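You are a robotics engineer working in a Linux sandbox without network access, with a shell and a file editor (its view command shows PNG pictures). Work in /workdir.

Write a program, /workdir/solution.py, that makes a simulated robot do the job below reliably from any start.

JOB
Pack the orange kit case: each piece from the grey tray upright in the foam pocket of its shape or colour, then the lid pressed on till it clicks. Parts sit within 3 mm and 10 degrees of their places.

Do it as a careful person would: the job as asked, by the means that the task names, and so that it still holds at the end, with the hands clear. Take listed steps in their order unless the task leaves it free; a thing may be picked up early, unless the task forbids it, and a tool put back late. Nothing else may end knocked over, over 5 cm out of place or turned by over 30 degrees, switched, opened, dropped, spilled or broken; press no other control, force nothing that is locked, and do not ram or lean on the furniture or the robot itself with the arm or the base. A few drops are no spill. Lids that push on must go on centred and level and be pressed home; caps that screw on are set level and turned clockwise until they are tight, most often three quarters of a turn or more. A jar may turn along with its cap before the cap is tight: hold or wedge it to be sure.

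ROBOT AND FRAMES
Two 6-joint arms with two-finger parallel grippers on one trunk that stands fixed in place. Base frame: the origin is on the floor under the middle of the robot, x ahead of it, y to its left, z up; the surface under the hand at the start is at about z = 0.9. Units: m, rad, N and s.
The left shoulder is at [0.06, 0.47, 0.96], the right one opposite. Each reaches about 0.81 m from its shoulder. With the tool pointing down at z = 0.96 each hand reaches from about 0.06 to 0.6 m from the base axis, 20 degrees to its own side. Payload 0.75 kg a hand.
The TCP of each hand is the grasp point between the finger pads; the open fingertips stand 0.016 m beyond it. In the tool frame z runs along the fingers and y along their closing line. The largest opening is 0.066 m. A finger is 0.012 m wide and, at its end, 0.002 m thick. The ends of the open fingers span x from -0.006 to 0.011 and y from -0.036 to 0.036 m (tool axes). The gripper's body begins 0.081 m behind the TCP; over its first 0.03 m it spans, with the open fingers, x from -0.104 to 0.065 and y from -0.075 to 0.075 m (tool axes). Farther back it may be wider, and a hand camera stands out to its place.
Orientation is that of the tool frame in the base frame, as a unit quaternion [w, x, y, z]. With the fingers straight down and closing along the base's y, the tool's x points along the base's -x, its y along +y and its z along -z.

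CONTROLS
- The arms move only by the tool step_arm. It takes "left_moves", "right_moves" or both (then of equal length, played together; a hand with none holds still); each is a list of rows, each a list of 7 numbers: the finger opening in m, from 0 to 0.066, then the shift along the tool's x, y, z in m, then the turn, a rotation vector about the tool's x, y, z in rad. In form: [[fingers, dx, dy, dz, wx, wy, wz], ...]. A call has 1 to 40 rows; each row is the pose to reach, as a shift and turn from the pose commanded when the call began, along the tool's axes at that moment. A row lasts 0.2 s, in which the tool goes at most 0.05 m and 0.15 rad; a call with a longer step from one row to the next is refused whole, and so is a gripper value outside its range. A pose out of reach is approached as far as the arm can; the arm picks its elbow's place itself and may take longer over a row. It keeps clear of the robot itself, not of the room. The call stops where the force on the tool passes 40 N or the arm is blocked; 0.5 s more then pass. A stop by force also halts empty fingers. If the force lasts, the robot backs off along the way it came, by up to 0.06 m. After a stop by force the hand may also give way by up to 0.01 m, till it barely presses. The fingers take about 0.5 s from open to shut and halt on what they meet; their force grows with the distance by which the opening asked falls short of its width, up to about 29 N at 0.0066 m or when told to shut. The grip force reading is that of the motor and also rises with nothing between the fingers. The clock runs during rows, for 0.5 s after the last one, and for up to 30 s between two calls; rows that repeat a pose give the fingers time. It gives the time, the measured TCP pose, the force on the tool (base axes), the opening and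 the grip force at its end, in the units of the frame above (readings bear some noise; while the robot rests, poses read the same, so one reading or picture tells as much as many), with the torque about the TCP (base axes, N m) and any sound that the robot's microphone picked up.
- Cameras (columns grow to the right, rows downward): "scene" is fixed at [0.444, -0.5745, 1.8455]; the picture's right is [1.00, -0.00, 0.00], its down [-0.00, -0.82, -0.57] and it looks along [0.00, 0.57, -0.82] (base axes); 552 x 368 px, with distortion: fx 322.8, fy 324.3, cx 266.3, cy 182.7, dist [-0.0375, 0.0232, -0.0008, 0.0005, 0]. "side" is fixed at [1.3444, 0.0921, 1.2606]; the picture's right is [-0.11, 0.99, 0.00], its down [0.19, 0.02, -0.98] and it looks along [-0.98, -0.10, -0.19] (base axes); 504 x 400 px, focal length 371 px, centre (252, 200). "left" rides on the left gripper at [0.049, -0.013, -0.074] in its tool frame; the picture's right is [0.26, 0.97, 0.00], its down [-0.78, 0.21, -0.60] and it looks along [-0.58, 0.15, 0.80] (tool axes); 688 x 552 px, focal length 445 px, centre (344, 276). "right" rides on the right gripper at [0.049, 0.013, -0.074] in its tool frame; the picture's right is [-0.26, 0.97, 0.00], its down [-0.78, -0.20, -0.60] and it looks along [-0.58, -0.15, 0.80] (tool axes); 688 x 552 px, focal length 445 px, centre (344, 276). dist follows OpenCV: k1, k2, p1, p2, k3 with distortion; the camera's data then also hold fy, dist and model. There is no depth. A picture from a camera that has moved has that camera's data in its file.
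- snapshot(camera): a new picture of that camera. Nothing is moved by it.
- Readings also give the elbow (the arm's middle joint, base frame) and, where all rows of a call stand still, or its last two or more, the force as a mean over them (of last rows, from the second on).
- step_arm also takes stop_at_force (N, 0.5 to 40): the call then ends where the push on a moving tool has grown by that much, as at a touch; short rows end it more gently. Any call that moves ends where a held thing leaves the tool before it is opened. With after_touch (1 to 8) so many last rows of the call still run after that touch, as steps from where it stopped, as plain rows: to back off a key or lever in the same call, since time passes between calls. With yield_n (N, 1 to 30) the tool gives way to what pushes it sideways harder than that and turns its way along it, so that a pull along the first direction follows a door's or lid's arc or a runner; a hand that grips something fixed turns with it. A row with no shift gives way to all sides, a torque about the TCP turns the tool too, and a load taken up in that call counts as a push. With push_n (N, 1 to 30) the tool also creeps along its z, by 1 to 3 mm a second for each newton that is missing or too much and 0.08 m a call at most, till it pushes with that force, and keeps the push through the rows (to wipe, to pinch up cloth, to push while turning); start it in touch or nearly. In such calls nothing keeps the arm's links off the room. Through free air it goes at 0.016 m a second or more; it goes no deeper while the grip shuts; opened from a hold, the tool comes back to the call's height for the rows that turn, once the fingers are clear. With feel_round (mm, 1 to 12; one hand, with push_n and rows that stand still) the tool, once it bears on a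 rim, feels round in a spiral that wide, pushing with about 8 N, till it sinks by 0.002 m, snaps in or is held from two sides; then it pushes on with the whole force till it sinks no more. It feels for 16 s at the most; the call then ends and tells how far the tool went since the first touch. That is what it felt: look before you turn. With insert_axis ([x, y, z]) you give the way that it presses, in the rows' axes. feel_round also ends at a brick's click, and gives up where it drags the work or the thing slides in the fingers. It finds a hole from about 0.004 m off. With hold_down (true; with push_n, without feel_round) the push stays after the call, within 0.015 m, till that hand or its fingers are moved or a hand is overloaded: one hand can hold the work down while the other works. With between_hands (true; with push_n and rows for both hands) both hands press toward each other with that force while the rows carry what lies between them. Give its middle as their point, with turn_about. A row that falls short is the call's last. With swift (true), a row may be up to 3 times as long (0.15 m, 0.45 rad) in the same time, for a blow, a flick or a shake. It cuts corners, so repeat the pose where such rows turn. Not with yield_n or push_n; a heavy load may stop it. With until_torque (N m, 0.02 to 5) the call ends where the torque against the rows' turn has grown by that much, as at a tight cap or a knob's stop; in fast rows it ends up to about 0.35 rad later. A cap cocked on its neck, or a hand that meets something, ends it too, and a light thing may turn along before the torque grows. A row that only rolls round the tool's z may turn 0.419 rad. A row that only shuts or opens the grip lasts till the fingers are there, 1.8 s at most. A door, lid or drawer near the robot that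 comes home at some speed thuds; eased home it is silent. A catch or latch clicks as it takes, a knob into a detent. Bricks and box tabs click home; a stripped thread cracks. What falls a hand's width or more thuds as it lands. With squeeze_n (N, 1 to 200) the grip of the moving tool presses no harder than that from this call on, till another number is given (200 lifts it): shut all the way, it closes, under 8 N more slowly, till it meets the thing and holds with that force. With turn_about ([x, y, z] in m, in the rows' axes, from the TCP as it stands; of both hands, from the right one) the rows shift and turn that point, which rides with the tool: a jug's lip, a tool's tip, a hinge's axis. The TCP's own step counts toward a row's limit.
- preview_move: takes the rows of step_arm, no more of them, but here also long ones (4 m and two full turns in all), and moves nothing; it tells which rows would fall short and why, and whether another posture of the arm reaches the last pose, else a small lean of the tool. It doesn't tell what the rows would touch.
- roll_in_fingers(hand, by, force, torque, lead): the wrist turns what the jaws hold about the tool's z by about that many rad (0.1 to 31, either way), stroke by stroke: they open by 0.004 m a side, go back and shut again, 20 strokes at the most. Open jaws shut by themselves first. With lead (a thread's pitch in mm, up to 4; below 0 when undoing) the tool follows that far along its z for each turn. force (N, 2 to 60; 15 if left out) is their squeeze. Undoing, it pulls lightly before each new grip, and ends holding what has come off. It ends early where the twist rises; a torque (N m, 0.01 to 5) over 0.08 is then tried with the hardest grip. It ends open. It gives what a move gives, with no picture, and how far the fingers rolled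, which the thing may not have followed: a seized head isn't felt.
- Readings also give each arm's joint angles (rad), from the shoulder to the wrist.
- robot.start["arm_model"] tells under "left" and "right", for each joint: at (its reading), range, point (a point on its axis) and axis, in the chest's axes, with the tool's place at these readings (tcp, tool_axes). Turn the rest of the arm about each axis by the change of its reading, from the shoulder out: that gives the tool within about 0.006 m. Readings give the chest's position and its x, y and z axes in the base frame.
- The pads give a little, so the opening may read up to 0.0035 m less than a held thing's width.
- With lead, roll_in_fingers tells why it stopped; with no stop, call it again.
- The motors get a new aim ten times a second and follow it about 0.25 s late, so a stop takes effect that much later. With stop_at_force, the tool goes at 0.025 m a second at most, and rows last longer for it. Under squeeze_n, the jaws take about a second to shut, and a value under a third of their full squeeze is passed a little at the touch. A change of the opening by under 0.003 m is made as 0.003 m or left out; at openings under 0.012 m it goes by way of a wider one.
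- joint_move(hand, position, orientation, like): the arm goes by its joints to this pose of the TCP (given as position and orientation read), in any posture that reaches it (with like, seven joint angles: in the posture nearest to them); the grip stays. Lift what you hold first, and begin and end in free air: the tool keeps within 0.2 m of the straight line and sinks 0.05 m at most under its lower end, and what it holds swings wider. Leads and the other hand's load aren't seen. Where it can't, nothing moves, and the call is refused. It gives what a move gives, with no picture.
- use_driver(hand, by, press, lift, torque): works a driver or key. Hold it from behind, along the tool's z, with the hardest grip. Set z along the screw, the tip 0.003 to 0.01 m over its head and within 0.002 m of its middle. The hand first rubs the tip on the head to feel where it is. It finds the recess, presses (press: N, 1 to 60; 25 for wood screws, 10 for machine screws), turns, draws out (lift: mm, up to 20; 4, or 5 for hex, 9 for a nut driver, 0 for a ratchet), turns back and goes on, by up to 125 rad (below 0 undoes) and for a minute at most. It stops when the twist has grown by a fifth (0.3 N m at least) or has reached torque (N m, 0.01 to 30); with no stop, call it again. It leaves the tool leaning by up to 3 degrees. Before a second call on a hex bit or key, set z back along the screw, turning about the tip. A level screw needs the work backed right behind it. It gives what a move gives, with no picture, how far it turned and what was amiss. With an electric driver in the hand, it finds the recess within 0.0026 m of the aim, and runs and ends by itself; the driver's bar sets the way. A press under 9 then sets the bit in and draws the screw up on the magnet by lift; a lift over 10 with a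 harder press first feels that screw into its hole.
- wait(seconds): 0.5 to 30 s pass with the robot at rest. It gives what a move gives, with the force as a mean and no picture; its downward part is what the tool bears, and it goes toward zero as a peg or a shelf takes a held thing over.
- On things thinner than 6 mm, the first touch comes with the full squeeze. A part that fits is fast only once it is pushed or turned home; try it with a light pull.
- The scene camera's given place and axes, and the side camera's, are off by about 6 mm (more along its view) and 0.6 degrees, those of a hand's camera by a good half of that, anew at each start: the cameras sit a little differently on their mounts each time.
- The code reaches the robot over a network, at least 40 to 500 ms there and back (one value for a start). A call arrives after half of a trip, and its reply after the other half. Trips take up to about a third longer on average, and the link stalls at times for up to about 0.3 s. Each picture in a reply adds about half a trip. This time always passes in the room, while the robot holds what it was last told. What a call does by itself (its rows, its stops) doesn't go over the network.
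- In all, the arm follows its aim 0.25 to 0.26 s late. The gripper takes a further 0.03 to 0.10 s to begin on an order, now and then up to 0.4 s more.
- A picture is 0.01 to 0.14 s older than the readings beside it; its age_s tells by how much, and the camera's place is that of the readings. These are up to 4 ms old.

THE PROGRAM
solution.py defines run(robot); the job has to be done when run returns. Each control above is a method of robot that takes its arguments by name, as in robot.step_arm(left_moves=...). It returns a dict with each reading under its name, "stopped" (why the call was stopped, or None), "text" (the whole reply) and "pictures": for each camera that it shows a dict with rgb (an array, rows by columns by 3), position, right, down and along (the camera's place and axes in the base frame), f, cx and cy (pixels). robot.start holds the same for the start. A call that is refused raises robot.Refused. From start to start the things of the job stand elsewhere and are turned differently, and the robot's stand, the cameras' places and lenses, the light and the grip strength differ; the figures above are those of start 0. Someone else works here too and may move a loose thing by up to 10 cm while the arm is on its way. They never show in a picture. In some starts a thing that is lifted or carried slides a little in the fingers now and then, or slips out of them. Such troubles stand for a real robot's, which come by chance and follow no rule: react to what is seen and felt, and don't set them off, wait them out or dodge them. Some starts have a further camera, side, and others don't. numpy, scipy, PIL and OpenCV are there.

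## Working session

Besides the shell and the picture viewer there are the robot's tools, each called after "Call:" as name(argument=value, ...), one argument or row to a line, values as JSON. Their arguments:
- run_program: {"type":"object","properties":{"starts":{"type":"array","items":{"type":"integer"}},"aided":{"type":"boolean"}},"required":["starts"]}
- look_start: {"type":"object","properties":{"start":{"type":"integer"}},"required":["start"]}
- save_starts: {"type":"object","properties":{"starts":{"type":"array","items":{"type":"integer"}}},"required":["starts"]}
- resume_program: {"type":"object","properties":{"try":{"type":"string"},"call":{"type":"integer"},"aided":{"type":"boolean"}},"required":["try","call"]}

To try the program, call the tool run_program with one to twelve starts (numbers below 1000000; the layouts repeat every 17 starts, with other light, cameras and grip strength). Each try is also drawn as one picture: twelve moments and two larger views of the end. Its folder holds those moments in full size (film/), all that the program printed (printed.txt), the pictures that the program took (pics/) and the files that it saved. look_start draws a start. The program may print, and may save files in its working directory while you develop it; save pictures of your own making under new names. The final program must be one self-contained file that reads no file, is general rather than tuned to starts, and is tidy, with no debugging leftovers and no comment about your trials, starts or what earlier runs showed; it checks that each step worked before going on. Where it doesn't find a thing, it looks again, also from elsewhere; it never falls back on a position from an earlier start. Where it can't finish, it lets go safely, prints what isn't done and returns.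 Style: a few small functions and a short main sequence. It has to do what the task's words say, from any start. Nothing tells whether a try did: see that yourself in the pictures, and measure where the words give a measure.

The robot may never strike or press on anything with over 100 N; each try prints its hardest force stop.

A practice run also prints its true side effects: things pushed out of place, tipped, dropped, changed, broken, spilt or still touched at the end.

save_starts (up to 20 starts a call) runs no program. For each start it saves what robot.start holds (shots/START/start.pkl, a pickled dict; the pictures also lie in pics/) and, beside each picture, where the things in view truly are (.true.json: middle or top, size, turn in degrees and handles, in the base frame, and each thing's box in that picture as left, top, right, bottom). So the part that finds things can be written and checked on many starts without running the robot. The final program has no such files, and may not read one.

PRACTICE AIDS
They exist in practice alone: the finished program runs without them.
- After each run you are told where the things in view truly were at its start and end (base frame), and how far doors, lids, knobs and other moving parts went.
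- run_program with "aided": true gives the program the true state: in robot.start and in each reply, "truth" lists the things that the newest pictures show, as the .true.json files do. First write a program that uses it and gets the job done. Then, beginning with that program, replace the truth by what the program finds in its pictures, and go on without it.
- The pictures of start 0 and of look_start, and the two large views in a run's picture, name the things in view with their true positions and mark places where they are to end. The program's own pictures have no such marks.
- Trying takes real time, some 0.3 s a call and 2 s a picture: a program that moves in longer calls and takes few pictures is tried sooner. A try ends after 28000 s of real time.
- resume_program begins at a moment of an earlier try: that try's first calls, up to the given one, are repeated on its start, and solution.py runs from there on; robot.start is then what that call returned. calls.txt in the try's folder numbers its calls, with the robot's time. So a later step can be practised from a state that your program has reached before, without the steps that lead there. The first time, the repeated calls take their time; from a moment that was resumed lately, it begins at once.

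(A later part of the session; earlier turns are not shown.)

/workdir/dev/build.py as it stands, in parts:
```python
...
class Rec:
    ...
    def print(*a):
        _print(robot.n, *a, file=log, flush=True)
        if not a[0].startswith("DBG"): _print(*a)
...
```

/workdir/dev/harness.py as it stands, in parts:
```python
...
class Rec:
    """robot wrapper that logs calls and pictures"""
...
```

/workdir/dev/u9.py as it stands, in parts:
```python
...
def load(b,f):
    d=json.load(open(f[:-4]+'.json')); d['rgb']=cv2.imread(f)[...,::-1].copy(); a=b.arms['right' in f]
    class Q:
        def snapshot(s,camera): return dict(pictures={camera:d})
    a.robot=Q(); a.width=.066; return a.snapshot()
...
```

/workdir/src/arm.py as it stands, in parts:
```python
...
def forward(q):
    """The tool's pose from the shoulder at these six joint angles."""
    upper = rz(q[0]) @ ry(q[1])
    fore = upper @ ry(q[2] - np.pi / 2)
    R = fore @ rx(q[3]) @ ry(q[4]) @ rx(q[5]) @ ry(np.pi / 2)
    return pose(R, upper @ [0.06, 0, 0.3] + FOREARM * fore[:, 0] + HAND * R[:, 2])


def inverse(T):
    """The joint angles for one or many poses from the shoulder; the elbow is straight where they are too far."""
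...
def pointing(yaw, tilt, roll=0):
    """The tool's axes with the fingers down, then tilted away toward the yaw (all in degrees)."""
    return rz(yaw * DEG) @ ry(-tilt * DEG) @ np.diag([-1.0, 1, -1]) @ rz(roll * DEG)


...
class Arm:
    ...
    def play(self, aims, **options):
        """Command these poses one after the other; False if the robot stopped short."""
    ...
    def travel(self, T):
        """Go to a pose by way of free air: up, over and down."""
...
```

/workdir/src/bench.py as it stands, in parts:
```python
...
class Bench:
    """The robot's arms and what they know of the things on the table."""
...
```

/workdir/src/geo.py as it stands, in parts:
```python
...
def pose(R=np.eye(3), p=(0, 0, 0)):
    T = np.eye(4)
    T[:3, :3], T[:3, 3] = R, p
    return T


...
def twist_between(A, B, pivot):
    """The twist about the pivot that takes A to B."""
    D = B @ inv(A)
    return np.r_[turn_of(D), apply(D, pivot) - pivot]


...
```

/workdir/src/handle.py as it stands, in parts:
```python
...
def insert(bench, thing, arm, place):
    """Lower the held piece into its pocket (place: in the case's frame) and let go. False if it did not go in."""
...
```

```bash
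cd /workdir/src; cat bench.py handle.py lid.py
```

```text
from plan import *
# ---------------------------------------------------------------- keeping track of things

GOOD = 0.42
LOOSE = [0.05, 0.05, 0.1, 0.006, 0.006, 0.003]


class Thing:
    """A thing of the kit: its seat in the case, its pose (None while not found), the last view that showed it."""

    def __init__(self, kind, x=0, y=0, z=0):
        self.kind, self.seat = kind, pose(p=np.array([x, y, z]) * MM)
        self.T, self.view, self.near = None, None, np.array([0.45, 0.3, TABLE])
        self.packed, self.setbacks = False, 0

    @property
    def centre(self):
        return apply(self.T, self.kind.shape.centre)

    @property
    def may_be_reversed(self):
        return self.kind is BATTERY and lean_of(self.T) > 45 * DEG


def tidy_pose(kind, T):
    """A round thing's pose, spun about its axis so that its y is level."""
    if kind.folds < 24:
        return T
    across = unit(np.cross(UP, T[:3, 2])) if lean_of(T) > 1e-3 else np.array([0, 1.0, 0])
    across = unit(across - T[:3, 2] * (across @ T[:3, 2]))
    return pose(np.c_[np.cross(across, T[:3, 2]), across, T[:3, 2]], T[:3, 3])


class Bench:
    """The robot's arms and what they know of the things on the table."""

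    def __init__(self, robot):
        self.robot, self.arms, self.active = robot, [Arm(robot, side) for side in SHOULDERS], None
        self.case, self.lid = Thing(CASE), Thing(LID, z=LID_SEAT)
        self.case.near, self.lid.near = np.array([0.5, -0.05, TABLE]), np.array([0.48, -0.33, TABLE])
        self.pieces = [Thing(*pocket, POCKET_FLOOR) for pocket in POCKETS]
        self.far, self.bare = 0.82, None

    def others(self, *things):
        return [(t.kind.shape, t.T) for t in [self.case, self.lid] + self.pieces if t not in things and t.T is not None]

    def place_case(self, T):
        """Note where the case stands; what is packed goes with it."""
        was, self.case.T = self.case.T, levelled(T, TABLE)
        for piece in self.pieces:
            if piece.packed:
                piece.T = self.case.T @ inv(was) @ piece.T

    def see_case(self, views, load=None):
        """The case's pose as the hands' views show it; None if it is not near where it was."""
        spread, others = [0.005, 0.005, 0.03, 0.01, 0.01, 0.002], self.others(self.case, load)
        for reach in (12, 60)[:3 - len(views)]:
            match = fit(views, CASE.shape, self.case.T, spread, others, reach)
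            last = fit(views[-1:], CASE.shape, match.T, [1e-4] * 6, others)
            print("DBG case", round(match.quality, 2), match.count, round(last.quality, 2), last.count, twist_between(self.case.T, match.T, self.case.T[:3, 3]) / ([DEG] * 3 + [MM] * 3))
            if match.quality > 0.42 and match.count > 100 and (last.quality > 0.3 or last.count < 50):
                self.place_case(match.T)
                return match.T
        return None

    def find_case(self):
        """Search for the case after it has been moved; it is taken to be where it was if it can't be found."""
        was, packed = self.case.T, [(piece, piece.T) for piece in self.pieces if piece.packed]
        for thing in [self.case] + [piece for piece, _ in packed]:
            thing.T = thing.view = None
        self.case.near = was[:3, 3]
        found = self.locate(self.case)
        now, self.case.T = self.case.T, was
        for piece, T in packed:
            piece.T = T
        self.place_case(now if found else was)
        return found

    def use(self, arm):
        """Send the other arm home before this one moves."""
        if self.active not in (None, arm):
            self.active.travel(self.active.home)
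        self.active = arm

    def look(self, target, distance, arms=None, about=None, unlike=None, toward=None):
        """A picture of a target from the best viewpoint, unlike an earlier view if one is given; None if none is in reach."""
        best = np.inf, None, None
        for arm in arms or self.arms:
            poses, q = arm.viewpoints(target, distance)
            eyes = (poses @ arm.camera)[:, :3, 3]
            rays = unit(eyes - target)
            cost = 0.15 * norm(q - arm.q, axis=1) + 2 * abs(rays[:, 2] - 0.88) + 0.4 * (arm is not self.active)
            if toward is not None:
                cost += 0.6 * norm(q - toward, axis=1)
            if about and about.may_be_reversed:
                cost -= 5 * abs(rays @ about.T[:3, 2])
            for shape, T in self.others(about) if about in self.pieces else ():
                cost += 0.3 * shape.hides(apply(inv(T), target - 0.01 * UP), apply(inv(T), eyes), 0.004) * (shape.radius < 0.1)
            if unlike is not None:
                cost += step(rays @ unit(unlike.T[:3, 3] - target), np.cos(0.6), 1)
            if len(cost) and cost.min() < best[0]:
                best = cost.min(), arm, poses[cost.argmin()]
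        if (arm := best[1]) is None:
            return self.look(target, distance + 0.05, arms, about, unlike, toward) if distance < 0.4 else None
        self.use(arm)
        if arm.held is None:
            arm.opening = OPEN
        arm.travel(best[2])
        return arm.snapshot()

    def spot(self, thing, view):
        """The best match of a thing in a view that is not some other thing already known; None if there is none."""
        others, kind = self.others(thing), thing.kind
        for upright in (True, False) if kind.rests else (True,):
            for match in spot(view, kind, others, upright, self.far):
                centre = apply(match.T, kind.shape.centre)
                taken = clearance(centre[None], others)[0] < 0.004
                if match.quality > GOOD and match.count > 70 and on_bench(centre, self.far) and not taken:
                    return match
        return None

    def search(self, near, things):
        """Look over the table, outward from a place, until these things are found."""
        places = np.array([(x, y, TABLE + 0.02) for x in np.arange(0.28, 0.73, 0.04) for y in np.arange(-0.56, 0.57, 0.04)])
        looks, view = np.zeros(len(places)), None
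        for _ in range(30):
            missing = [thing for thing in things if thing.T is None]
            if not missing:
                return True
            target = places[(norm(places - near, axis=1) + 0.2 * looks).argmin()]
            looks += norm(places - target, axis=1) < 0.05
            if (view := self.look(target, 0.32, unlike=view)) is None:
                continue
            looks += np.all([view.is_free(view.pixels(places + [0.025 * x, 0.025 * y, 0.02 * x * y]))
                             for x in (-1, 1) for y in (-1, 1)], axis=0) & (norm(places - target, axis=1) < 0.2)
            for thing in missing:
                if match := self.spot(thing, view):
                    thing.T, thing.view = match.T, view
                    print("DBG found", thing.kind.name, thing.centre / MM, round(lean_of(thing.T) / DEG), round(match.quality, 2), match.count)
        return False

    def refine(self, thing, view, match):
        """Take over a match in a new view. True if the thing's last view agrees, which makes its pose exact."""
        shape, others, views = thing.kind.shape, self.others(thing), [thing.view, view]
        thing.T, thing.view = match.T, view
        if views[0] is None or (both := fit(views, shape, match.T, LOOSE, others, 8)).quality < max(0.8 * match.quality, 0.38):
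            return False
        if lean_of(both.T) < 3 * DEG:
            both = fit(views, shape, levelled(both.T), [1e-4, 1e-4] + LOOSE[2:], others)
        thing.T = tidy_pose(thing.kind, both.T)
        return True

    def review(self, view, but):
        """Check the loose pieces that a view should show, and forget those that are not there any more."""
        for piece in self.pieces:
            if piece is not but and piece.T is not None and not piece.packed:
                match = fit([view], piece.kind.shape, piece.T, LOOSE, self.others(piece), 10)
                if match.count > 120 and match.quality > GOOD:
                    self.refine(piece, view, match)
                elif match.count > 120 and match.quality < 0.25:
                    print("DBG gone", piece.kind.name, round(match.quality, 2), match.count)
                    piece.T = piece.view = None

    def locate(self, thing):
        """Look at a thing until two views agree on its pose; search for it if it is not where it was."""
        righted = False
        for _ in range(7):
            if thing.T is None and not self.search(thing.near, [thing]):
                return False
            thing.near = thing.centre
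            view = self.look(thing.near, 0.14 + thing.kind.shape.radius, about=thing, unlike=thing.view)
            match = view and fit([view], thing.kind.shape, thing.T, LOOSE, self.others(thing), 20)
            if view and match.quality < GOOD + 0.05 and (other := self.spot(thing, view)):
                match, righted = other, False
            if not match or match.quality < 0.3:
                print("DBG not there", thing.kind.name)
                thing.T = thing.view = None
                continue
            exact = self.refine(thing, view, match)
            print("DBG locate", thing.kind.name, round(match.quality, 2), match.count, exact, thing.centre / MM, (lean_of(thing.T) / DEG).round(1))
            self.review(view, thing)
            if thing.may_be_reversed and (T := lettered_end_up(view, thing.T)) is not None:
                thing.T, righted = T, True
            if exact and (righted or not thing.may_be_reversed):
                return True
        return False
from bench import *
# ---------------------------------------------------------------- picking up and setting down

PINCH = np.array([0.003, 0, 0.005])


def see_load(arm, thing, view):
    """Note how the thing sits between the fingers in a view, and mask it there. False if it is gone."""
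    if arm.width < 0.008:
        print("DBG lost", thing.kind.name)
        arm.grip(OPEN)
        thing.near, thing.T, thing.view = levelled(arm.tool, TABLE)[:3, 3], None, None
        return False
    match = fit([view.placed(arm.camera)], thing.kind.shape, arm.held, [0.01, 0.08, 0.02, 0.004, 0.001, 0.004],
                reach=24, pivot=PINCH)
    print("DBG held", thing.kind.name, round(match.quality, 2), match.count, twist_between(arm.held, match.T, PINCH) / ([DEG] * 3 + [MM] * 3))
    arm.hold(thing, match.T)
    view.cover(apply(thing.T, thing.kind.shape.corners), 4)
    return True


def pick(bench, thing, hop):
    """Take a thing and lift it. False if it is not where it was, or the fingers did not get it."""
    arm, grasp, shape = hop.arm, inv(thing.T) @ hop.pick, thing.kind.shape
    bench.use(arm)
    arm.opening = min(hop.width + 2 * PLAY, OPEN)
    arm.travel(shifted(hop.pick, 0.04 * UP))
    match = fit([arm.snapshot()], shape, thing.T, [0.005, 0.005, 0.02, 0.004, 0.004, 0.002], bench.others(thing), 24)
    print("DBG approach", round(match.quality, 2), match.count, twist_between(thing.T, match.T, thing.centre) / ([DEG] * 3 + [MM] * 3))
    if match.quality < 0.3:
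        thing.T = thing.view = None
        return False
    target = match.T @ grasp
    arm.settle(shifted(target, 0.032 * UP), 2.5 * MM)
    arm.move(target, 0.01, free=False)
    print("DBG pick miss", (apply(arm.tool, FINGERTIP) - apply(target, FINGERTIP)) / MM)
    if arm.miss(target) < 7 * MM and arm.force[2] < 10 and arm.settle(target, 2 * MM, tries=3):
        held = inv(arm.tool) @ match.T
        arm.grip(0)
        print("DBG grip", arm.width, hop.width, arm.reply[arm.side + "_grip_force"], (apply(arm.tool, FINGERTIP) - apply(target, FINGERTIP)) / MM)
        if -0.005 < arm.width - hop.width < 0.004:
            arm.hold(thing, shifted(held, (inv(grasp) - held)[:3, 3] * [0, 1, 0]))
            arm.move(arm.raised(arm.tool), 0.015)
            return see_load(arm, thing, arm.snapshot())
    release(arm, thing, max(hop.width, arm.width * (arm.opening == 0)))
    return False


def release(arm, thing, width):
    """Open the fingers a little and lift them off."""
    arm.grip(width + 2 * PLAY)
    arm.move(arm.raised(shifted(arm.tool, 0.02 * UP)), 0.012, free=False)
    thing.view = None


def set_down(arm, thing, place):
    """Put the held thing down on the table. False if it was lost on the way."""
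    arm.travel(shifted(place, 0.015 * UP) @ inv(arm.held))
    if not see_load(arm, thing, arm.snapshot()):
        return False
    arm.settle(shifted(place, 0.008 * UP) @ inv(arm.held), 2 * MM, arm.held[:3, 3])
    arm.move(shifted(place, -0.002 * UP) @ inv(arm.held), 0.004, free=False)
    thing.T = arm.tool @ arm.held
    print("DBG set down", (thing.T - place)[:3, 3] / MM)
    release(arm, thing, arm.width)
    return True


def feel_round(arm):
    """Press down lightly and feel round for the way in."""
    rows, down = [[0.0] * 7] * 5, (arm.aim[:3, :3].T @ -UP).tolist()
    arm.note(arm.robot.step_arm(**{arm.side + "_moves": rows}, push_n=10, feel_round=4, insert_axis=down), lost=True)


def bring_over(bench, thing, arm, place):
    """Look at the case with the piece in hand and bring the piece over its place there. Gives the case as seen."""
    def hover():
        return bench.case.T @ levelled(place, (FOAM_TOP + 9) * MM) @ inv(arm.held)

    view = bench.look(apply(bench.case.T, place[:3, 3] * [0.8, 0.5, 2]), 0.21, [arm], toward=arm.joints_for(hover()))
    if not (view and see_load(arm, thing, view)):
        return None
    if bench.see_case([view], thing) is None:
        bench.find_case()
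    elif slack(arm.joints_for(hover())) > -0.02:
        arm.travel(hover())
        if see_load(arm, thing, close := arm.snapshot()):
            return bench.see_case([view, close], thing)
    return None


def insert(bench, thing, arm, place):
    """Lower the held piece into its pocket (place: in the case's frame) and let go. False if it did not go in."""
    def tool_at(height):
        return case @ levelled(place, height * MM) @ inv(arm.held)

    def is_in(depth):
        print("DBG foot", (inv(case) @ arm.tool @ arm.held)[:3, 3] / MM - [*place[:2, 3] / MM, FOAM_TOP], turn_of(arm.tool @ inv(tool_at(0))) / DEG, arm.force)
        return (inv(case) @ arm.tool @ arm.held)[2, 3] < (FOAM_TOP - depth) * MM

    for attempt in range(5):
        if arm.held is not None and (case := bring_over(bench, thing, arm, place)) is not None:
            arm.settle(tool_at(FOAM_TOP + 5), 1.2 * MM, arm.held[:3, 3])
            is_in(0)  # DBG
            arm.move(tool_at(FOAM_TOP - 9), 0.004, free=False)
            if not is_in(1.5) and attempt > 0:
                feel_round(arm)
            if is_in(1.5):
                arm.move(tool_at(POCKET_FLOOR + 3), 0.005, free=False)
            if is_in(6):
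                release(arm, thing, arm.width)
                thing.T, thing.packed = bench.case.T @ levelled(place, POCKET_FLOOR * MM), True
                return True
    return False
from handle import *
# ---------------------------------------------------------------- the lid

RIM = np.array([[1, 1, 0], [1, -1, 0], [-1, 1, 0], [-1, -1, 0]]) * [0.115, 0.072, 0]


def stand_by(bench, watcher):
    """Bring the free hand to where its camera sees two sides of the case from its own side."""
    target = apply(bench.case.T, 0.035 * UP)
    poses, q = watcher.viewpoints(target, 0.34)
    rays = unit((poses @ watcher.camera)[:, :3, 3] - target)
    wanted = unit(np.array([-1, np.sign(watcher.shoulder[1]), 1.1]))
    watcher.opening = OPEN
    watcher.travel(poses[(rays @ wanted - 0.03 * norm(q - watcher.q, axis=1)).argmax()])


def watch(bench, arm, watcher):
    """Note where the free hand sees the held lid and the case. False if either is not there."""
    view = watcher.snapshot()
    match = fit([view], LID.shape, arm.tool @ arm.held, [0.04] * 3 + [0.006] * 3, reach=24)
    print("DBG watch", round(match.quality, 2), match.count, twist_between(arm.tool @ arm.held, match.T, match.T[:3, 3]) / ([DEG] * 3 + [MM] * 3))
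    if match.quality < 0.17 or arm.width < 0.008:
        return False
    arm.hold(bench.lid, inv(arm.tool) @ match.T)
    return bench.see_case([view]) is not None


def is_seated(bench):
    print("DBG rim", (inv(bench.case.T) @ bench.lid.T)[:3, 3] / MM, apply(inv(bench.case.T) @ bench.lid.T, RIM)[:, 2] / MM)
    return apply(inv(bench.case.T) @ bench.lid.T, RIM)[:, 2].max() < (LID_SEAT + 4) * MM


def hook_on(bench, arm, watcher, place, corner):
    """Dip one corner of the lid beside the foam, draw it in and lay the lid level. False if sight is lost."""
    def tool_at(out, height, tilt=1):
        outward = np.sign(corner)
        R = turn(np.cross(UP, outward * [2, 3, 0]) * tilt * DEG)
        lid = pose(R, corner - R @ corner + out * MM * outward)
        return bench.case.T @ levelled(place, height * MM) @ lid @ inv(arm.held)

    for stage in ((0, 70, 0), (3, 35), (3, 33)):
        arm.settle(tool_at(*stage), 2.5 * MM, apply(arm.held, RIM), tries=3)
        if not watch(bench, arm, watcher):
            return False
        is_seated(bench)  # DBG
    path = [arm.tool, tool_at(3, 21), tool_at(-6, 21), tool_at(-6, 13, 0), tool_at(0, 10, 0)]
    arm.drive([arm.leg(A, B, 0.003) for A, B in zip(path, path[1:])], free=False)
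    return watch(bench, arm, watcher)


def press_home(arm):
    """Bear down on the lid, harder and harder, until it clicks."""
    rest = arm.q
    for force in range(10, 45, 5):
        if arm.clicked or not arm.bear(rest, force):
            break
        print("DBG press", force, arm.force, twist_between(arm.tool_at(rest), arm.tool, arm.tool[:3, 3]) / ([DEG] * 3 + [MM] * 3), arm.clicked)
    arm.bear(rest, 0)
    return arm.clicked


def fit_lid(bench, lid, arm, place):
    """Put the held lid on the case (place: in the case's frame), press it home and let go. False if it is not on."""
    watcher, arm.clicked = next(other for other in bench.arms if other is not arm), False
    stand_by(bench, watcher)
    if bench.see_case([watcher.snapshot()]) is not None:
        arm.travel(bench.case.T @ levelled(place, 70 * MM) @ inv(arm.held))
        for corner in RIM[[0, 1, 0, 2]]:
            if not hook_on(bench, arm, watcher, place, corner) or (is_seated(bench) and press_home(arm)):
                break
    if arm.clicked:
        release(arm, lid, arm.width)
        lid.packed = True
    watcher.travel(watcher.home)
    return lid.packed
```

```bash
cd /workdir/src; cat task.py; cat ../dev/build.py ../dev/lg.sh ../dev/pp.py ../dev/u19.py
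```

```text
from lid import *
# ---------------------------------------------------------------- packing

def prepare(bench):
    """Park the arms, find the case, calibrate both arms on it and map the bare table."""
    for arm in bench.arms:
        arm.travel(arm.home)
    for _ in range(3):
        scene = View(bench.robot.snapshot(camera="scene")["pictures"]["scene"])
        seen = bench.spot(bench.case, scene)
        bench.case.T = seen and seen.T
        case = levelled(bench.case.T, TABLE) if bench.search(bench.case.near, [bench.case]) else None
        for arm, spread in zip(bench.arms[::-1], (0.01, 0.0002)):
            if case is not None:
                bench.use(arm)
                case = calibrate(arm, case, spread)
        if case is not None:
            bench.case.T, bench.case.view, bench.far = case, None, case[0, 3] + 0.18
            bench.bare = bare_table(scene.placed(case @ inv(seen.T) @ scene.T) if seen else scene, case)
            return True
    return False


def draw_case_in(bench):
    """If the empty case stands far off, hook the shut fingers into a pocket and draw it up to 4 cm nearer."""
    arm, goal = bench.arms[1], max(bench.case.T[0, 3] - 0.04, 0.52)
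    for _ in range(3):
        if (pull := np.array([goal - bench.case.T[0, 3], 0, 0]))[0] > -0.012:
            return
        pocket = apply(bench.case.T, np.array([4, -30, FOAM_TOP - 6]) * MM)
        R = pointing(np.arctan2(*(pocket - arm.shoulder)[1::-1]) / DEG, 35)
        hook = pose(R, pocket - R @ PINCH)
        bench.use(arm)
        arm.opening = 0
        arm.travel(shifted(hook, 0.025 * UP))
        arm.settle(shifted(hook, 0.02 * UP), 1.5 * MM)
        arm.move(hook, 0.005, free=False)
        print("DBG hook", (arm.tool - hook)[:3, 3] / MM, arm.force)
        arm.move(shifted(hook, pull - [0.008, 0, 0]), 0.005, free=False)
        print("DBG hook", (arm.tool - hook)[:3, 3] / MM, arm.force)
        arm.move(shifted(arm.tool, [0.003, 0, 0.03]), 0.01, free=False)
        bench.place_case(shifted(bench.case.T, pull))
        if bench.see_case([bench.look(bench.case.centre, 0.27)]) is None:
            bench.find_case()


def stops(bench, thing):
    """Poses in which a thing could rest: the lid turned where it is, a piece on the bare table before the case."""
    (points, radius), kind, others = bench.bare, thing.kind, bench.others(thing)
    if kind is LID:
        turned = [thing.T @ pose(rz(angle * DEG)) for angle in (-30, -15, 15, 30)]
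        return [T for T in turned if clearance(apply(T, kind.shape.edges[:, :3]), others).min() > 0.015]
    radius = np.minimum(radius, np.min([s.distance(apply(inv(T), points + 0.01 * UP)) for s, T in others], axis=0))
    found, ways = [], [kind.resting(STANDING, yaw * DEG, 0) for yaw in range(0, 360 // kind.folds, 15)]
    if lean_of(thing.T) > 45 * DEG:
        ways += [kind.resting(kind.rests[0], yaw * DEG, 0) for yaw in range(0, 360, 45)]
    for y in bench.case.T[1, 3] + np.array([-0.09, -0.02, 0.05, 0.12]):
        middle = points[(radius - 0.4 * abs(points[:, 1] - y)).argmax()]
        for T in ways:
            T = shifted(T, middle - apply(T, kind.shape.centre) * [1, 1, 0])
            nearest = norm(apply(T, kind.shape.corners[::3])[:, None, :2] - points[:, :2], axis=2).argmin(1)
            if radius[nearest].min() > 0.012:
                found.append(T)
    return found


def next_hop(bench, thing):
    """The way to carry a piece next: into its pocket, or to a stop where it can be taken hold of anew."""
    route = bench.arms, thing.kind, thing.T, [bench.case.T @ shifted(thing.seat, 0.006 * UP)]
    room = bench.others(thing), bench.case.T[0, 3] + 0.08, min(thing.setbacks, 3) * 2.5 * MM
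    hop = plan(*route, [], *room)
    return hop if hop and hop.cost < 9 else plan(*route, stops(bench, thing), *room)


def check_seats(bench, pieces):
    """Look from two sides whether these pieces stand on their pockets' floors; those that don't count as loose."""
    sights, view = [], None
    for _ in range(4):
        middle, distance = np.mean([p.centre for p in pieces], axis=0), 0.2 if len(pieces) == 1 else 0.27
        view = bench.look(middle, distance, about=pieces[0], unlike=view)
        if (seen := view and bench.see_case([view])) is None:
            sights = []
            bench.find_case()
        elif len(sights := sights + [(view, seen)]) == 2:
            break
    views = [view.placed(bench.case.T @ inv(seen) @ view.T) for view, seen in sights]
    for piece in pieces:
        match = fit(views, piece.kind.shape, piece.T, [0.04, 0.04, 0.03, 0.001, 0.001, 0.005], bench.others(piece), 12)
        print("DBG seated", piece.kind.name, round(match.quality, 2), match.count, twist_between(piece.T, match.T, piece.T[:3, 3]) / ([DEG] * 3 + [MM] * 3))
        off = abs(match.T - piece.T)[:3, 3].max()
        if match.quality > 0.28 and off < (3 + min(piece.setbacks, 2)) * MM and lean_of(match.T) < 6 * DEG:
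            continue
        if len(pieces) > 1:
            check_seats(bench, [piece])
        else:
            piece.near, piece.T, piece.packed, piece.setbacks = piece.centre, None, False, piece.setbacks + 1


def claim_seat(bench, thing):
    """Count a piece as packed if it stands in a pocket of its kind already."""
    for other in bench.pieces:
        seat = bench.case.T @ other.seat
        if other.kind is thing.kind and not other.packed and abs(thing.T - seat)[:3, 3].max() < 4 * MM and lean_of(thing.T) < 6 * DEG:
            thing.seat, other.seat = other.seat, thing.seat
            thing.T, thing.packed = pose(levelled(thing.T)[:3, :3], seat[:3, 3]), True
    return thing.packed


def carry(bench, thing):
    """Take a thing into its place or one stop nearer to it. False if that failed; what would not go in is put back."""
    if not bench.locate(thing):
        return False
    if claim_seat(bench, thing) or not (hop := next_hop(bench, thing)):
        return thing.packed
    arm, origin, place = hop.arm, thing.T, inv(bench.case.T) @ hop.place
    G = inv(thing.T) @ hop.pick; print("DBG hop", thing.kind.name, arm.side, "slant", round(np.arctan2(-G[2, 0], -G[2, 2]) / DEG), hop.width, round(hop.cost, 1), hop.last, hop.place[:2, 3] / MM)
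    if not pick(bench, thing, hop):
        return False
    if hop.last and (fit_lid if thing is bench.lid else insert)(bench, thing, arm, place):
        return True
    return arm.held is not None and set_down(arm, thing, origin if hop.last else hop.place) and not hop.last


def pack(bench):
    """Put each piece into its pocket; one that gives trouble waits till the others have had their turn."""
    for _ in range(36):
        if all(piece.packed for piece in bench.pieces):
            check_seats(bench, bench.pieces)
        loose = sorted((p for p in bench.pieces if not p.packed and p.setbacks < 7), key=lambda p: p.setbacks)
        if not loose:
            break
        if missing := [piece for piece in loose if piece.T is None]:
            bench.search(missing[0].near, missing)
        if not carry(bench, piece := loose[0]):
            piece.setbacks += 1
        elif piece.packed:
            check_seats(bench, [piece])
    return all(piece.packed for piece in bench.pieces)


def close(bench):
    for _ in range(7):
        if not bench.lid.packed and not carry(bench, bench.lid):
            bench.lid.setbacks += 1
            bench.find_case()
    return bench.lid.packed


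def withdraw(bench):
    """Lower what a hand still holds till it touches, let go, and park both arms."""
    for arm in sorted(bench.arms, key=lambda arm: arm.held is not None):
        if arm.held is not None:
            arm.move(shifted(arm.tool, (TABLE - arm.lowest(arm.tool)) * UP), 0.005, free=False, stop_at_force=8)
            arm.grip(OPEN)
        arm.travel(arm.home)


def run(robot):
    bench = Bench(robot)
    try:
        if prepare(bench):
            bench.search(bench.lid.near, [bench.lid])
            draw_case_in(bench)
            if pack(bench):
                close(bench)
    except Exception as error:
        print("Stopped by an error:", repr(error))
        import traceback, sys; print("DBG", traceback.format_exc())
    withdraw(bench)
    undone = [thing.kind.name for thing in bench.pieces + [bench.lid] if not thing.packed]
    print("Not in place: " + ", ".join(undone) if undone else "The case is packed and its lid has clicked shut.")
"""build.py [dbg]: join the modules into /workdir/solution.py"""
import re,sys
dbg=len(sys.argv)>1
out=[]
for m in 'geo shape things see find arm calib plan bench handle lid task'.split():
    s=open(f'/workdir/src/{m}.py').read()
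    s=re.sub(r'^from \w+ import \*\n','\n\n',s)
    if not dbg:
        s=''.join(l for l in s.splitlines(True) if 'DBG' not in l)
    out.append(s)
head=open('/workdir/src/head.txt').read()
s=head+''.join(out)
if dbg:
    s=s.replace('def run(robot):','def main(robot):')+'''

import time, pickle, sys
np.set_printoptions(precision=1, suppress=True, linewidth=170)
_print = print
class Rec:
    def __init__(s, robot, budget): s.r = robot; s.start = robot.start; s.Refused = robot.Refused; s.n = 0; s.t = 0; s.end = time.time() + budget
    def __getattr__(s, name):
        f = getattr(s.r, name)
        def g(**kw):
            if time.time() > s.end: s.end += 1e5; raise TimeoutError("budget")
            try: r = f(**kw)
            except s.Refused as e: print("DBG REFUSED", name, e); raise
            s.n += 1; s.t = r.get("time_s", s.t)
            if name != "snapshot":
                if r.get("stopped"): print("DBG STOP", name, r["stopped"])
                for l in r["text"].split("\\n"):
                    if l.startswith("heard"): print("DBG", l)
            return r
        return g
def run(robot):
    global print
    robot = Rec(robot, %s); log = open("log.txt", "w"); t0 = time.time()
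    def print(*a):
        _print(robot.n, *a, file=log, flush=True)
        if not a[0].startswith("DBG"): _print(*a)
    main(robot); _print("calls", robot.n, "real", round(time.time() - t0))
''' % sys.argv[1]
open('/workdir/solution.py','w').write(s)
#!/bin/bash
# lg.sh run [from] [to] [pattern to drop]
sed 's/ DBG//; s/000000000000[0-9]*//; s/  */ /g; s/\[ /[/g' /workdir/runs/$1/log.txt | awk -v a=${2:-0} -v b=${3:-99999} '$1>=a && $1<=b' | grep -v -E "^[0-9]+ (${4:-case|foot|held|approach|pick miss|grip|watch}) " | cut -c1-170
from harness import *
from task import *
import re
class R: pass
def picfile(run,call):
    snaps=[int(l.split()[0]) for l in open(f'/workdir/runs/{run}/calls.txt') if 'snapshot' in l]
    fs=sorted([f for f in glob.glob(f'/workdir/runs/{run}/pics/*.png') if '/000_' not in f],key=lambda f:int(f.split('/')[-1].split('_')[0]))
    return fs[max(k for k,c in enumerate(snaps) if c<=call)]
def bench_of(run):
    s=int(run.split('start')[1]); r=R(); r.start=pickle.load(open(f'/workdir/shots/{s%17}/start.pkl','rb')); b=Bench(r)
    for l in open(f'/workdir/runs/{run}/log.txt'):
        if 'calibrate' in l:
            v=[np.array(x.split(),float) for x in re.findall(r'\[(.*?)\]',l)]; a=b.arms['right' in l]
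            a.errors=np.r_[v[0]*DEG,v[1]*MM,v[2]*DEG,v[3]*MM]; b.case.T=pose(rz(-90*DEG),[*v[5]*MM,.9])
    return b
def view_at(b,run,call,width=.066):
    f=picfile(run,call); d=json.load(open(f[:-4]+'.json')); d['rgb']=cv2.imread(f)[...,::-1].copy(); a=b.arms['right' in f]
    class Q:
        def snapshot(s,camera): return dict(pictures={camera:d})
    a.robot=Q(); a.width=width; a.q=inverse(shifted(View(d).T,-a.shoulder)@inv(a.mount)); a.mount_readings=[np.zeros(6)]; return a.snapshot()
def crop(v,items,centre,scale=3,size=200):
    im=cv2.copyMakeBorder(draw(v,items,scale),size,size,size,size,cv2.BORDER_CONSTANT); c=np.clip((v.pixels(centre)*scale).astype(int),0,[688*scale,552*scale]); return im[c[1]:c[1]+2*size,c[0]:c[0]+2*size]
if __name__=='__main__':
    run=sys.argv[1]; calls=[int(c) for c in sys.argv[2:]]
    mont([cv2.imread(picfile(run,c)) for c in calls],'/workdir/v/a.png',min(len(calls),3 if len(calls)<7 else 4),.8 if len(calls)<7 else .6)
from harness import *
from task import *
D=[(s,)+d for s in (14,1) for d in pickle.load(open(f'../runs/028_start{s}/hyst.pkl','rb'))]
W=270;H=130; im=np.full((12*H,6*W,3),255,np.uint8)
for i,(s,side,rows) in enumerate(D):
    B,A,Q=(np.array([r[k] for r in rows])*1000 for k in range(3)); n=np.array([r[3] for r in rows]); out=[]
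    Jr=np.array([np.delete(r[4],2)*([-1,1,1,-1,1,-1] if side=='left' else 1) for r in rows])*1000
    dp=np.array([(forward(a/1000)-forward(b/1000))[:3,3] for a,b in zip(Jr,Q)])/MM
    print('   joint-IK',(Jr-Q).mean(0),(Jr-Q).std(0),'pos',dp.mean(0),dp.std(0))
    B,A,Q,n=Jr[:-1],A[1:],Jr[1:],n[1:]
    for j in range(6):
        x=(A-B)[:,j]; y=(Q-B)[:,j]; o=np.array([j*W+W//2,i*H+H//2])
        cv2.line(im,(j*W,int(o[1])),(j*W+W,int(o[1])),(200,200,200)); cv2.line(im,(int(o[0]),i*H),(int(o[0]),i*H+H),(200,200,200))
        for a,b,k in zip(x,y,n): cv2.circle(im,tuple((o+[a*2,-b*1.5]).astype(int).tolist()),2,(0,0,255) if k==6 else (0,0,0),-1)
        e=(A-Q)[:,j]; up,dn=y>3,y<-3
        out.append(f'{-(e[up].mean()+e[dn].mean())/2:5.1f} {(e[up].mean()-e[dn].mean())/2:4.1f} ({e[up].std():.1f},{e[dn].std():.1f})')
    print(s,side[0],' | '.join(out))
cv2.imwrite('../v/a.png',im)
```

```bash
cd /workdir; tail -50 solution.py; cd dev; python u19.py; cat harness.py | head -60
```

```text
import sys; sys.path.insert(0,'/workdir/dev')
from harness import *
from task import *
def run(robot):
    robot=Rec(robot,500); b=Bench(robot); rng=np.random.default_rng(0); data=[]
    try:
        for a in b.arms: a.travel(a.home)
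        for a,s in zip(b.arms,(1,-1)):
            for p,tilt,dy in (((.56,.14),25,0),((.36,.42),0,0),((.52,.0),45,-40)):
                p=np.array([p[0],p[1]*s,1.02]); a.travel(pose(pointing(np.arctan2(*(p-a.shoulder)[1::-1])/DEG+dy*s,tilt),p)); q0=a.q.copy(); rows=[]
                c=q0-a.sag
                for k in range(28):
                    d=rng.uniform(-1,1,6)*[.02,.035,.035,.03,.03,.03]; before=a.q; n=(2,2,2,6)[k%4]
                    a.play([forward(c+d)]*n); rows.append((before,c+d,a.q,n,np.array(a.reply[a.side+'_joint angles'])))
                data.append((a.side,rows))
            a.travel(a.home)
    except Exception: traceback.print_exc(file=sys.stdout)
    pickle.dump(data,open('hyst.pkl','wb'))
   joint-IK [ 0.2  1.9 -2.5  0.2  1.3  0.8] [0.5 1.2 1.8 0.8 1.6 1.1] pos [ 0.3 -0.  -0.3] [0.2 0.3 0.4]
14 l  -1.7  2.5 (1.7,3.5) |  28.1 13.2 (7.9,6.7) |   9.2  5.1 (16.7,16.9) |   0.7  2.4 (1.3,2.6) |   2.2 -1.1 (8.0,10.1) |  -1.1  4.5 (2.5,3.5)
   joint-IK [-0.   1.6 -2.3  0.2  1.3  0.6] [0.9 1.  0.9 0.9 0.9 1. ] pos [ 0.4 -0.   0.2] [0.2 0.2 0.3]
14 l  -2.1  3.4 (2.7,2.3) |  12.7  7.6 (3.1,2.3) |   7.3  6.7 (4.2,4.3) |   1.0  2.2 (2.2,2.4) |   1.5  0.7 (2.0,3.8) |  -1.9  5.0 (3.1,2.4)
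   joint-IK [-0.1  2.2 -2.9  0.9  0.8  0.4] [0.5 1.2 2.7 1.2 2.  1.1] pos [ 0.2 -0.2 -0.5] [0.3 0.3 0.4]
14 l   0.9  1.8 (1.6,1.7) |  18.6  8.6 (5.2,7.8) |  18.2 -2.3 (14.4,11.7) |   3.8  3.3 (3.5,2.9) |  -1.4  0.3 (6.2,6.8) |   6.7  5.0 (6.4,5.5)
   joint-IK [ 0.1  2.4 -3.3  0.1  1.8 -0.6] [0.6 0.9 2.1 1.2 1.8 1. ] pos [ 0.3  0.2 -0.3] [0.2 0.3 0.4]
14 r   0.1  3.8 (2.1,3.6) |  25.9 13.0 (6.4,5.2) |   7.7  5.1 (6.7,12.0) |   1.2  2.4 (2.3,2.4) |   5.5  1.2 (5.7,5.9) |   0.3  4.6 (3.5,4.1)
   joint-IK [-0.1  2.  -2.6  0.4  1.6 -0.9] [0.8 0.9 0.7 0.8 1.  1.2] pos [0.4 0.1 0.2] [0.2 0.2 0.3]
14 r  -2.2  3.3 (4.0,4.0) |   9.8  7.5 (2.3,3.6) |   8.1  7.2 (3.1,4.2) |   0.4  2.7 (1.6,2.0) |   3.8  1.6 (4.0,3.6) |  -3.7  4.7 (5.3,4.6)
   joint-IK [ 0.3  2.4 -3.5 -1.3  1.6  0.3] [0.9 1.6 3.  1.1 2.2 1.4] pos [ 0.1  0.2 -0.5] [0.4 0.4 0.5]
14 r  -1.1  2.5 (1.1,1.7) |  20.1 11.5 (8.2,6.3) |  20.6  4.1 (11.6,14.3) |  -3.0  2.7 (3.2,4.1) |  -0.8 -2.7 (6.7,5.8) |  -6.0  5.2 (8.7,4.5)
   joint-IK [ 0.1  2.2 -3.2  0.4  1.9  0.6] [0.7 1.1 2.1 1.3 1.6 1.2] pos [ 0.3 -0.1 -0.2] [0.2 0.3 0.4]
1 l  -0.9  4.7 (2.2,2.5) |  23.2 11.7 (3.6,9.5) |   9.4  8.7 (12.6,10.9) |   0.3  1.2 (2.2,2.7) |   6.1 -0.2 (11.2,4.2) |  -0.4  5.0 (2.8,3.1)
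   joint-IK [ 0.1  1.9 -2.2 -0.2  1.4  0.9] [0.8 0.7 1.1 1.1 0.9 1.1] pos [ 0.4 -0.1  0.1] [0.2 0.2 0.3]
1 l   0.4  6.5 (2.8,3.0) |  12.7  7.7 (2.4,3.6) |   7.3  8.1 (2.9,2.3) |   0.1  1.1 (1.1,2.2) |   2.7  1.5 (2.6,3.4) |   0.1  6.0 (2.7,2.4)
   joint-IK [ 0.   2.5 -3.9  1.   1.6 -0.4] [0.6 1.8 3.6 1.2 2.3 1.5] pos [ 0.3 -0.1 -0.4] [0.3 0.3 0.4]
1 l  -0.1  3.6 (3.2,1.2) |  26.9 13.6 (5.7,8.4) |   8.2 -1.4 (12.3,14.7) |   5.8  3.1 (3.3,2.5) |   3.6  0.4 (4.3,9.3) |   0.1  4.1 (5.1,6.2)
   joint-IK [-0.2  2.4 -3.3 -0.1  1.9 -0.9] [0.7 0.9 2.1 1.1 1.8 1.1] pos [ 0.3  0.  -0.3] [0.3 0.3 0.4]
1 r  -0.6  3.3 (2.1,2.7) |  22.7 12.4 (2.4,4.9) |  13.0  5.2 (13.0,7.4) |  -0.6  1.4 (3.3,3.1) |   1.3  1.3 (4.3,6.0) |  -0.2  4.6 (4.0,3.3)
   joint-IK [ 0.2  1.7 -2.2 -0.2  1.3 -0.5] [0.9 0.9 1.  0.9 0.9 1.2] pos [0.4 0.1 0.1] [0.2 0.3 0.2]
1 r  -0.4  5.3 (2.2,2.1) |  12.7  8.4 (3.2,3.2) |   7.3  8.3 (2.2,2.8) |  -0.7  1.7 (2.3,2.8) |   2.5  0.9 (2.6,3.1) |  -0.8  4.9 (4.6,3.6)
   joint-IK [ 0.4  2.2 -3.6 -1.4  1.5  0.8] [0.7 1.6 2.9 1.2 1.9 1.3] pos [ 0.1  0.2 -0.3] [0.4 0.3 0.5]
1 r   0.9  4.5 (1.6,1.8) |  27.1 14.6 (1.7,5.3) |   6.6  5.6 (7.5,8.6) |  -6.8  3.3 (2.3,2.8) |   3.7 -0.1 (4.0,5.3) |   0.7  4.4 (4.6,3.7)
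from util import *
class Rec:
    """robot wrapper that logs calls and pictures"""
    def __init__(s,robot,budget=1500): s.r=robot; s.start=robot.start; s.Refused=robot.Refused; s.pics=[]; s.last=robot.start; s.n=0; s.end=time.time()+budget
    def __getattr__(s,name):
        f=getattr(s.r,name)
        def g(**kw):
            if time.time()>s.end: s.end+=1e5; raise TimeoutError('budget')
            r=f(**kw); s.n+=1
            if name=='snapshot': s.truth=r.get('truth')
            else:
                s.last=r
                if r.get('stopped'): print('STOP',s.n,name,r['stopped'])
            return r
        return g
import copyreg,traceback,os
def _mk(picture,T,free,q):
    v=View(picture); v.T=T; v.free=free; v.q=q; return v
copyreg.pickle(View,lambda v:(_mk,(v.picture,v.T,v.free,getattr(v,'q',None))))
import things as _th
_K={k.name:k for k in vars(_th).values() if isinstance(k,Kind)}
def _kind(n): return _K[n]
copyreg.pickle(Kind,lambda k:(_kind,(k.name,)))
CUR=[None]
def _rec(): return CUR[0]
copyreg.pickle(Rec,lambda r:(_rec,()))
def checkpoint(robot,name,state):
    pickle.dump((robot.n,state),open(f'ck_{name}.pkl','wb')); print('CK',name,'call',robot.n,'t',robot.last['time_s'])
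def restore(robot,path):
    CUR[0]=robot; robot.n,state=pickle.load(open('/workdir/runs/'+path,'rb')); return state
def tr(robot,kind,near):
    t=[t for t in robot.truth or [] if KINDS.get(t['name']) is kind]
    if not t: return None
    t=min(t,key=lambda t:norm(t['centre']-near)); return np.array(t['centre'])*1000,t['yaw'],t['tilt']
def save(name,view,items,scale=1): cv2.imwrite(f'{name}.png',draw(view,items,scale))
```

```bash
cd /workdir/dev; ./lg.sh 027_start14 0 9999 'xxx' | grep -E 'pick miss|hop|grip|approach' | head -80
```

```text
54 hop meter left slant 30 0.04 17.8 False [459.7 -31. ]
56 approach 0.73 225 [0.2 0.3 -0.2 -0.6 -1.5 -1.6]
62 pick miss [-0.3 -0.2 0. ]
63 grip 0.0398 0.04 20.1 [-0. -0.3 -0.3]
78 hop meter right slant 60 0.05 11.7 True [616.4 -29.1]
81 approach 0.39 275 [-0. -0.5 -1. 1.4 -0.3 3.1]
84 pick miss [0.3 0.2 -0.6]
85 grip 0.0497 0.05 20.4 [0.1 -0. -1.6]
94 hop battery left slant 20 0.02 12.6 False [451.7 53. ]
97 approach 0.53 191 [0.4 -0.5 1.5 -0.1 -2.2 2.2]
100 pick miss [-1.7 0.5 2.4]
111 hop sealant left slant 10 0.029 12.4 False [451.7 53. ]
113 approach 0.48 332 [0.1 -0.3 0.1 1.1 -0.4 -1.9]
115 pick miss [0.2 -0.4 0.7]
116 grip 0.0277 0.029 19.8 [0.4 0.2 -0.2]
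132 hop sealant right slant 30 0.029 7.0 True [623.5 -166.9]
135 approach 0.27 339 [-0. -0.1 -0. 0.3 0.6 -5.2]
140 hop hot transmitter left slant 20 0.021 14.6 False [499.7 61. ]
142 approach 0.55 256 [0. -0. -0.1 0.1 -0.4 0.6]
144 pick miss [2.3 0.8 -0.1]
146 grip 0.0227 0.021 19.8 [0.1 -0.5 0.3]
159 hop hot transmitter right slant -35 0.021 9.8 True [551.2 -84.5]
163 approach 0.55 231 [0.2 -0. 0.1 -0.8 0.2 1.2]
169 pick miss [-1.9 -0.4 -0.7]
173 grip 0.0197 0.021 19.7 [1.1 1.2 4.2]
195 hop cold transmitter left slant 40 0.021 12.6 False [451.7 -99. ]
197 approach 0.67 184 [0.2 0.3 -0. -0. -0.7 0.5]
199 pick miss [-0. 1. -0.1]
200 grip 0.0225 0.021 20.1 [0.2 0. -0.9]
219 hop cold transmitter right slant 20 0.021 5.3 True [553.7 -126.2]
221 approach 0.52 259 [0.1 -0. 0.3 1. 0.3 -1.8]
223 pick miss [-1. 0.1 0.9]
224 grip 0.0227 0.021 20.1 [-1.1 0.3 0.1]
263 hop union left slant 50 0.021 8.6 True [549. -37.4]
265 approach 0.6 103 [0.2 -0.3 0.4 -1.2 -0.3 1.3]
267 pick miss [2. 0.1 -0.8]
271 grip 0.0202 0.021 19.6 [0.3 0.5 -1.1]
292 hop union left slant 40 0.021 6.8 True [548.7 10.8]
294 approach 0.51 167 [-0. -0.1 -0.2 1.1 -1.4 -1.2]
297 pick miss [3.5 -0.3 1.5]
299 grip 0.0195 0.021 20.1 [1.2 -0.9 2.5]
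321 hop battery left slant 50 0.02 16.1 False [463.7 -135. ]
323 approach 0.42 115 [0.1 -0.1 2.4 1. -1.9 0.8]
325 pick miss [-0.2 0.7 2.9]
334 hop sealant right slant 30 0.029 6.6 True [624.7 -165.8]
337 approach 0.42 334 [0.2 0.3 0.5 1.7 1.3 1.1]
340 pick miss [0.5 -0.8 -3.1]
343 grip 0.0276 0.029 19.6 [1.3 1. 0.8]
365 hop radio left slant 35 0.022 15.4 False [447.7 53. ]
368 approach 0.08 142 [-0. 0. -0.4 0.8 4. 3.3]
372 hop meter right slant -55 0.05 12.9 True [617.3 -29.1]
376 approach 0.49 422 [0.1 -0.1 -0.4 -0.1 -0.2 1. ]
380 pick miss [-0.5 0.9 -0.6]
381 grip 0.0497 0.05 20.0 [-0.7 0.5 -1. ]
402 hop battery left slant 20 0.02 11.8 False [459.7 41. ]
406 approach 0.76 189 [-0.1 -0.1 -0.2 0.7 -3.1 1.1]
409 pick miss [0.4 2. 1.4]
425 hop battery left slant 20 0.02 11.0 False [459.7 41. ]
427 approach 0.78 160 [0.2 -0.2 1.7 0.3 -0.9 -1.6]
429 pick miss [-1.1 1.7 0. ]
432 grip 0.0192 0.02 20.0 [0.2 -0.5 -0.3]
475 hop battery right slant 40 0.036 6.5 True [621.6 -118.6]
479 approach 0.56 113 [-0.2 0. 1. 3. 0.5 2.3]
480 pick miss [1.4 -0.2 0.3]
481 grip 0.0351 0.036 19.9 [2. -0.3 -0.2]
```

```bash
cd /workdir/dev; cat > u20.py <<'E'
from harness import *
from task import *
np.set_printoptions(precision=2,suppress=True,linewidth=170)
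D=[(s,)+d for s in (14,1) for d in pickle.load(open(f'../runs/028_start{s}/hyst.pkl','rb'))]
def jac(q):
    T=forward(q); return np.array([twist_between(T,forward(q+1e-5*e),T[:3,3])/1e-5 for e in np.eye(6)]).T
for i in (0,2,3,6):
    s,side,rows=D[i]
    B,A,Q=(np.array([r[k] for r in rows]) for k in range(3)); n=np.array([r[3] for r in rows])
    print(s,side,Q.mean(0))
    for b,a,q,k in list(zip(B,A,Q,n))[:16]:
        print(k,((a-b)*1000)[[1,2,4]].round(),((a-q)*1000)[[1,2,4]].round(), ((forward(q)-forward(a))[:3,3]/MM).round(1))
E
python u20.py
```

```text
14 left [-0.59  0.62  0.9  -0.    1.22  0.  ]
2 [-36. -32.  16.] [-38. -23.   3.] [ -0.5  -0.6 -31.7]
2 [-6. 12.  3.] [ -5. -19.   6.] [-1.4  1.  -9.4]
2 [-53.  -6.   9.] [-28. -24.   9.] [ -2.1  -2.6 -24.7]
6 [ -0. -73.  -3.] [ -4. -30.   5.] [ -2.    2.4 -13.7]
2 [-7. 38.  6.] [ -7. -25.  13.] [ -2.5  -1.1 -12.8]
2 [ -7. -85.   3.] [ -9. -53.  12.] [ -5.7   0.4 -24.6]
2 [26.  3. 15.] [-10. -17.   9.] [  0.1   1.9 -11.5]
6 [-48. -55. -12.] [-37. -27.   6.] [ -2.1  -1.5 -32.3]
2 [-2.  0. 44.] [-20.   0.  -3.] [  0.2  -0.1 -11.8]
2 [-67. -23. -42.] [-45.  -4. -12.] [ -2.   -3.6 -29.8]
2 [-41. -29.  -8.] [-42. -13.  -3.] [ -1.4  -3.6 -30.8]
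6 [10.  6. 17.] [-25.  12. -10.] [  1.1  -0.6 -11.3]
2 [-24.  22. -11.] [-25.  18. -12.] [-0.6 -4.3 -9.5]
2 [-60.  36. -17.] [-52.  26. -20.] [  1.   -4.1 -23. ]
2 [-33.  23. -45.] [-31.  16. -19.] [  0.4  -0.6 -14.2]
6 [-15. -32.  33.] [-14. -10.   2.] [ -1.8  -1.8 -12.4]
14 left [-0.63  0.82  0.65 -0.61  1.18  0.95]
2 [ -2. -50. -23.] [ -8. -28.   6.] [ -3.2  -1.7 -16.3]
2 [-2. -1. 20.] [ -9. -17.   7.] [ -0.7  -0.5 -12.4]
2 [15.  5. 27.] [  2. -34.  19.] [ -0.2   1.3 -10.7]
6 [-46. -49.   4.] [-17. -54.  17.] [ -0.4   2.6 -30.9]
2 [  2. -71.   1.] [ -4. -34.   3.] [ -2.    1.6 -16.3]
2 [-32.   1.  26.] [-28. -20.   5.] [  3.1   2.8 -26.5]
2 [ 11. -44. -17.] [-13. -12. -12.] [ -0.8   2.9 -14. ]
6 [-35. -54.  40.] [-36. -19.   1.] [  0.5  -0.9 -30.7]
2 [-8.  6. -6.] [ -3. -40.   9.] [ -0.8   2.9 -16.8]
2 [ -8. -19.   9.] [ -7. -36.  13.] [  0.5   3.  -17. ]
2 [-54. -54. -24.] [-50.   0.  -8.] [  3.8   0.4 -34.1]
6 [-56.  -7.  -5.] [-39. -14.   4.] [  3.5  -0.2 -29.6]
2 [ 2. 30. 47.] [ -6. -15.   7.] [  1.2   1.9 -10.3]
2 [ 11. -28. -14.] [ -5. -28.  -2.] [ -3.4   1.7 -14.2]
2 [-48. -28.  -6.] [-29. -34.   6.] [  0.7   1.8 -31.7]
6 [  9. -80.  -4.] [ -2. -35.   3.] [ -4.3  -0.1 -15. ]
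14 right [ 0.58  0.6   0.91  0.    1.22 -0.01]
2 [-15. -31.  24.] [-15. -18.  -1.] [ -3.3   1.6 -15.9]
2 [-12.  27. -40.] [-17.   6.  -8.] [ 1.2 -1.1 -8.4]
2 [  2. -17.  -5.] [ -9. -17.  -2.] [ -3.4   0.4 -12.5]
6 [-63. -22.  17.] [-45.  -3. -10.] [ -1.    3.4 -29. ]
2 [-12.  36.   3.] [-13.   1.  -2.] [ 1.3 -1.1 -7.6]
2 [-33. -39. -40.] [-34. -20.   1.] [ -3.3   4.2 -28.5]
2 [-26. -15.  32.] [-26. -10.  -7.] [ -0.6  -1.3 -19.9]
6 [  3.  -6. -24.] [-6. -9. -7.] [-4.7  2.6 -7.8]
2 [-41.  -4.  18.] [-36. -13.   0.] [ -2.1   3.4 -26.4]
2 [-12. -15. -42.] [-18.  -2. -15.] [  0.5  -4.5 -12.8]
2 [-52.  -9.  23.] [-42.  -9.  -6.] [ -1.   2. -29.]
6 [-14. -32. -42.] [-13. -12.  -7.] [ -0.3  -3.3 -13.4]
2 [-17.  -0.  20.] [-19.   4.  -8.] [  1.5  -1.1 -10.4]
2 [ -8.  29. -12.] [-9. -4. -2.] [-0.7  0.2 -7. ]
2 [-27.   9.  17.] [-26. -18.   9.] [ -1.5   2.2 -21.5]
6 [-14. -34.   9.] [-15. -24.   2.] [ -2.1  -2.2 -17.7]
1 left [-0.59  0.61  0.9  -0.    1.22 -0.  ]
2 [-35. -36.  18.] [-35. -21.  -1.] [ -1.6  -1.2 -28.9]
2 [-2. 14. -1.] [ -5. -14.   5.] [-2.9 -2.6 -7.8]
2 [-54.  -1.   8.] [-47.   1. -15.] [ -1.5  -3.1 -28.7]
6 [-20. -48. -26.] [-14. -15.  -7.] [  0.2   4.4 -14.8]
2 [-17.  52.  -6.] [-18.  -3.  -3.] [ -1.6  -2.2 -12. ]
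2 [-18. -63. -13.] [-16. -28.  -1.] [ -4.3  -0.9 -20.5]
2 [19. 28.  2.] [-7. -6.  0.] [ 0.6  2.4 -6.6]
6 [-46. -44. -21.] [-28. -33.  -1.] [ -3.1   1.5 -30.1]
2 [ 6. -6. 38.] [  5. -36.  17.] [-2.1  2.7 -9.2]
2 [-43. -60. -21.] [-31. -23.  -7.] [ -4.8  -2.8 -28.4]
2 [-28. -48.  -3.] [-26. -26.   2.] [ -3.9  -3.6 -25.9]
6 [26. -7. 22.] [-8. -5. -4.] [-1.1  0.6 -7.2]
2 [-7.  4. -5.] [ -8. -11.   1.] [-4.4 -4.2 -8.8]
2 [-43.   7.  -5.] [-35.  -7.  -7.] [ -2.   -2.1 -24.2]
2 [-16. -10. -31.] [-13. -13.  -9.] [ -1.5   3.4 -13.8]
6 [  3. -62.  43.] [ -4. -27.   5.] [ -4.   -0.4 -12. ]
```

```bash
cd /workdir; cat > solution.py <<'E'
import sys; sys.path.insert(0,'/workdir/dev')
from harness import *
from task import *
def run(robot):
    robot=Rec(robot,500); b=Bench(robot); data=[]
    try:
        for a in b.arms: a.travel(a.home)
        a=b.arms[1]; s=-1
        p,tilt,dy=(.56,.14),25,0
        p=np.array([p[0],p[1]*s,1.02]); a.travel(pose(pointing(np.arctan2(*(p-a.shoulder)[1::-1])/DEG+dy*s,tilt),p))
        for d in ([0,-4,8,0,-4,0],[0,0,0,0,4,0],[0,5,0,0,0,0],[0,0,5,0,0,0],[0,0,0,4,0,0],[3,0,0,0,0,0]):
            c=inverse(a.aim); rows=[]
            for k in [1]*9+[-1]*16+[1]*7:
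                c=c+k*np.array(d)*1e-3; before=a.q
                a.play([forward(c)]*2); rows.append((before,c,a.q,2,np.array(a.reply[a.side+'_joint angles'])))
            data.append((a.side,rows))
        a.travel(a.home)
    except Exception: traceback.print_exc(file=sys.stdout)
    pickle.dump(data,open('hyst.pkl','wb'))
E
```

```text
(no output)
```

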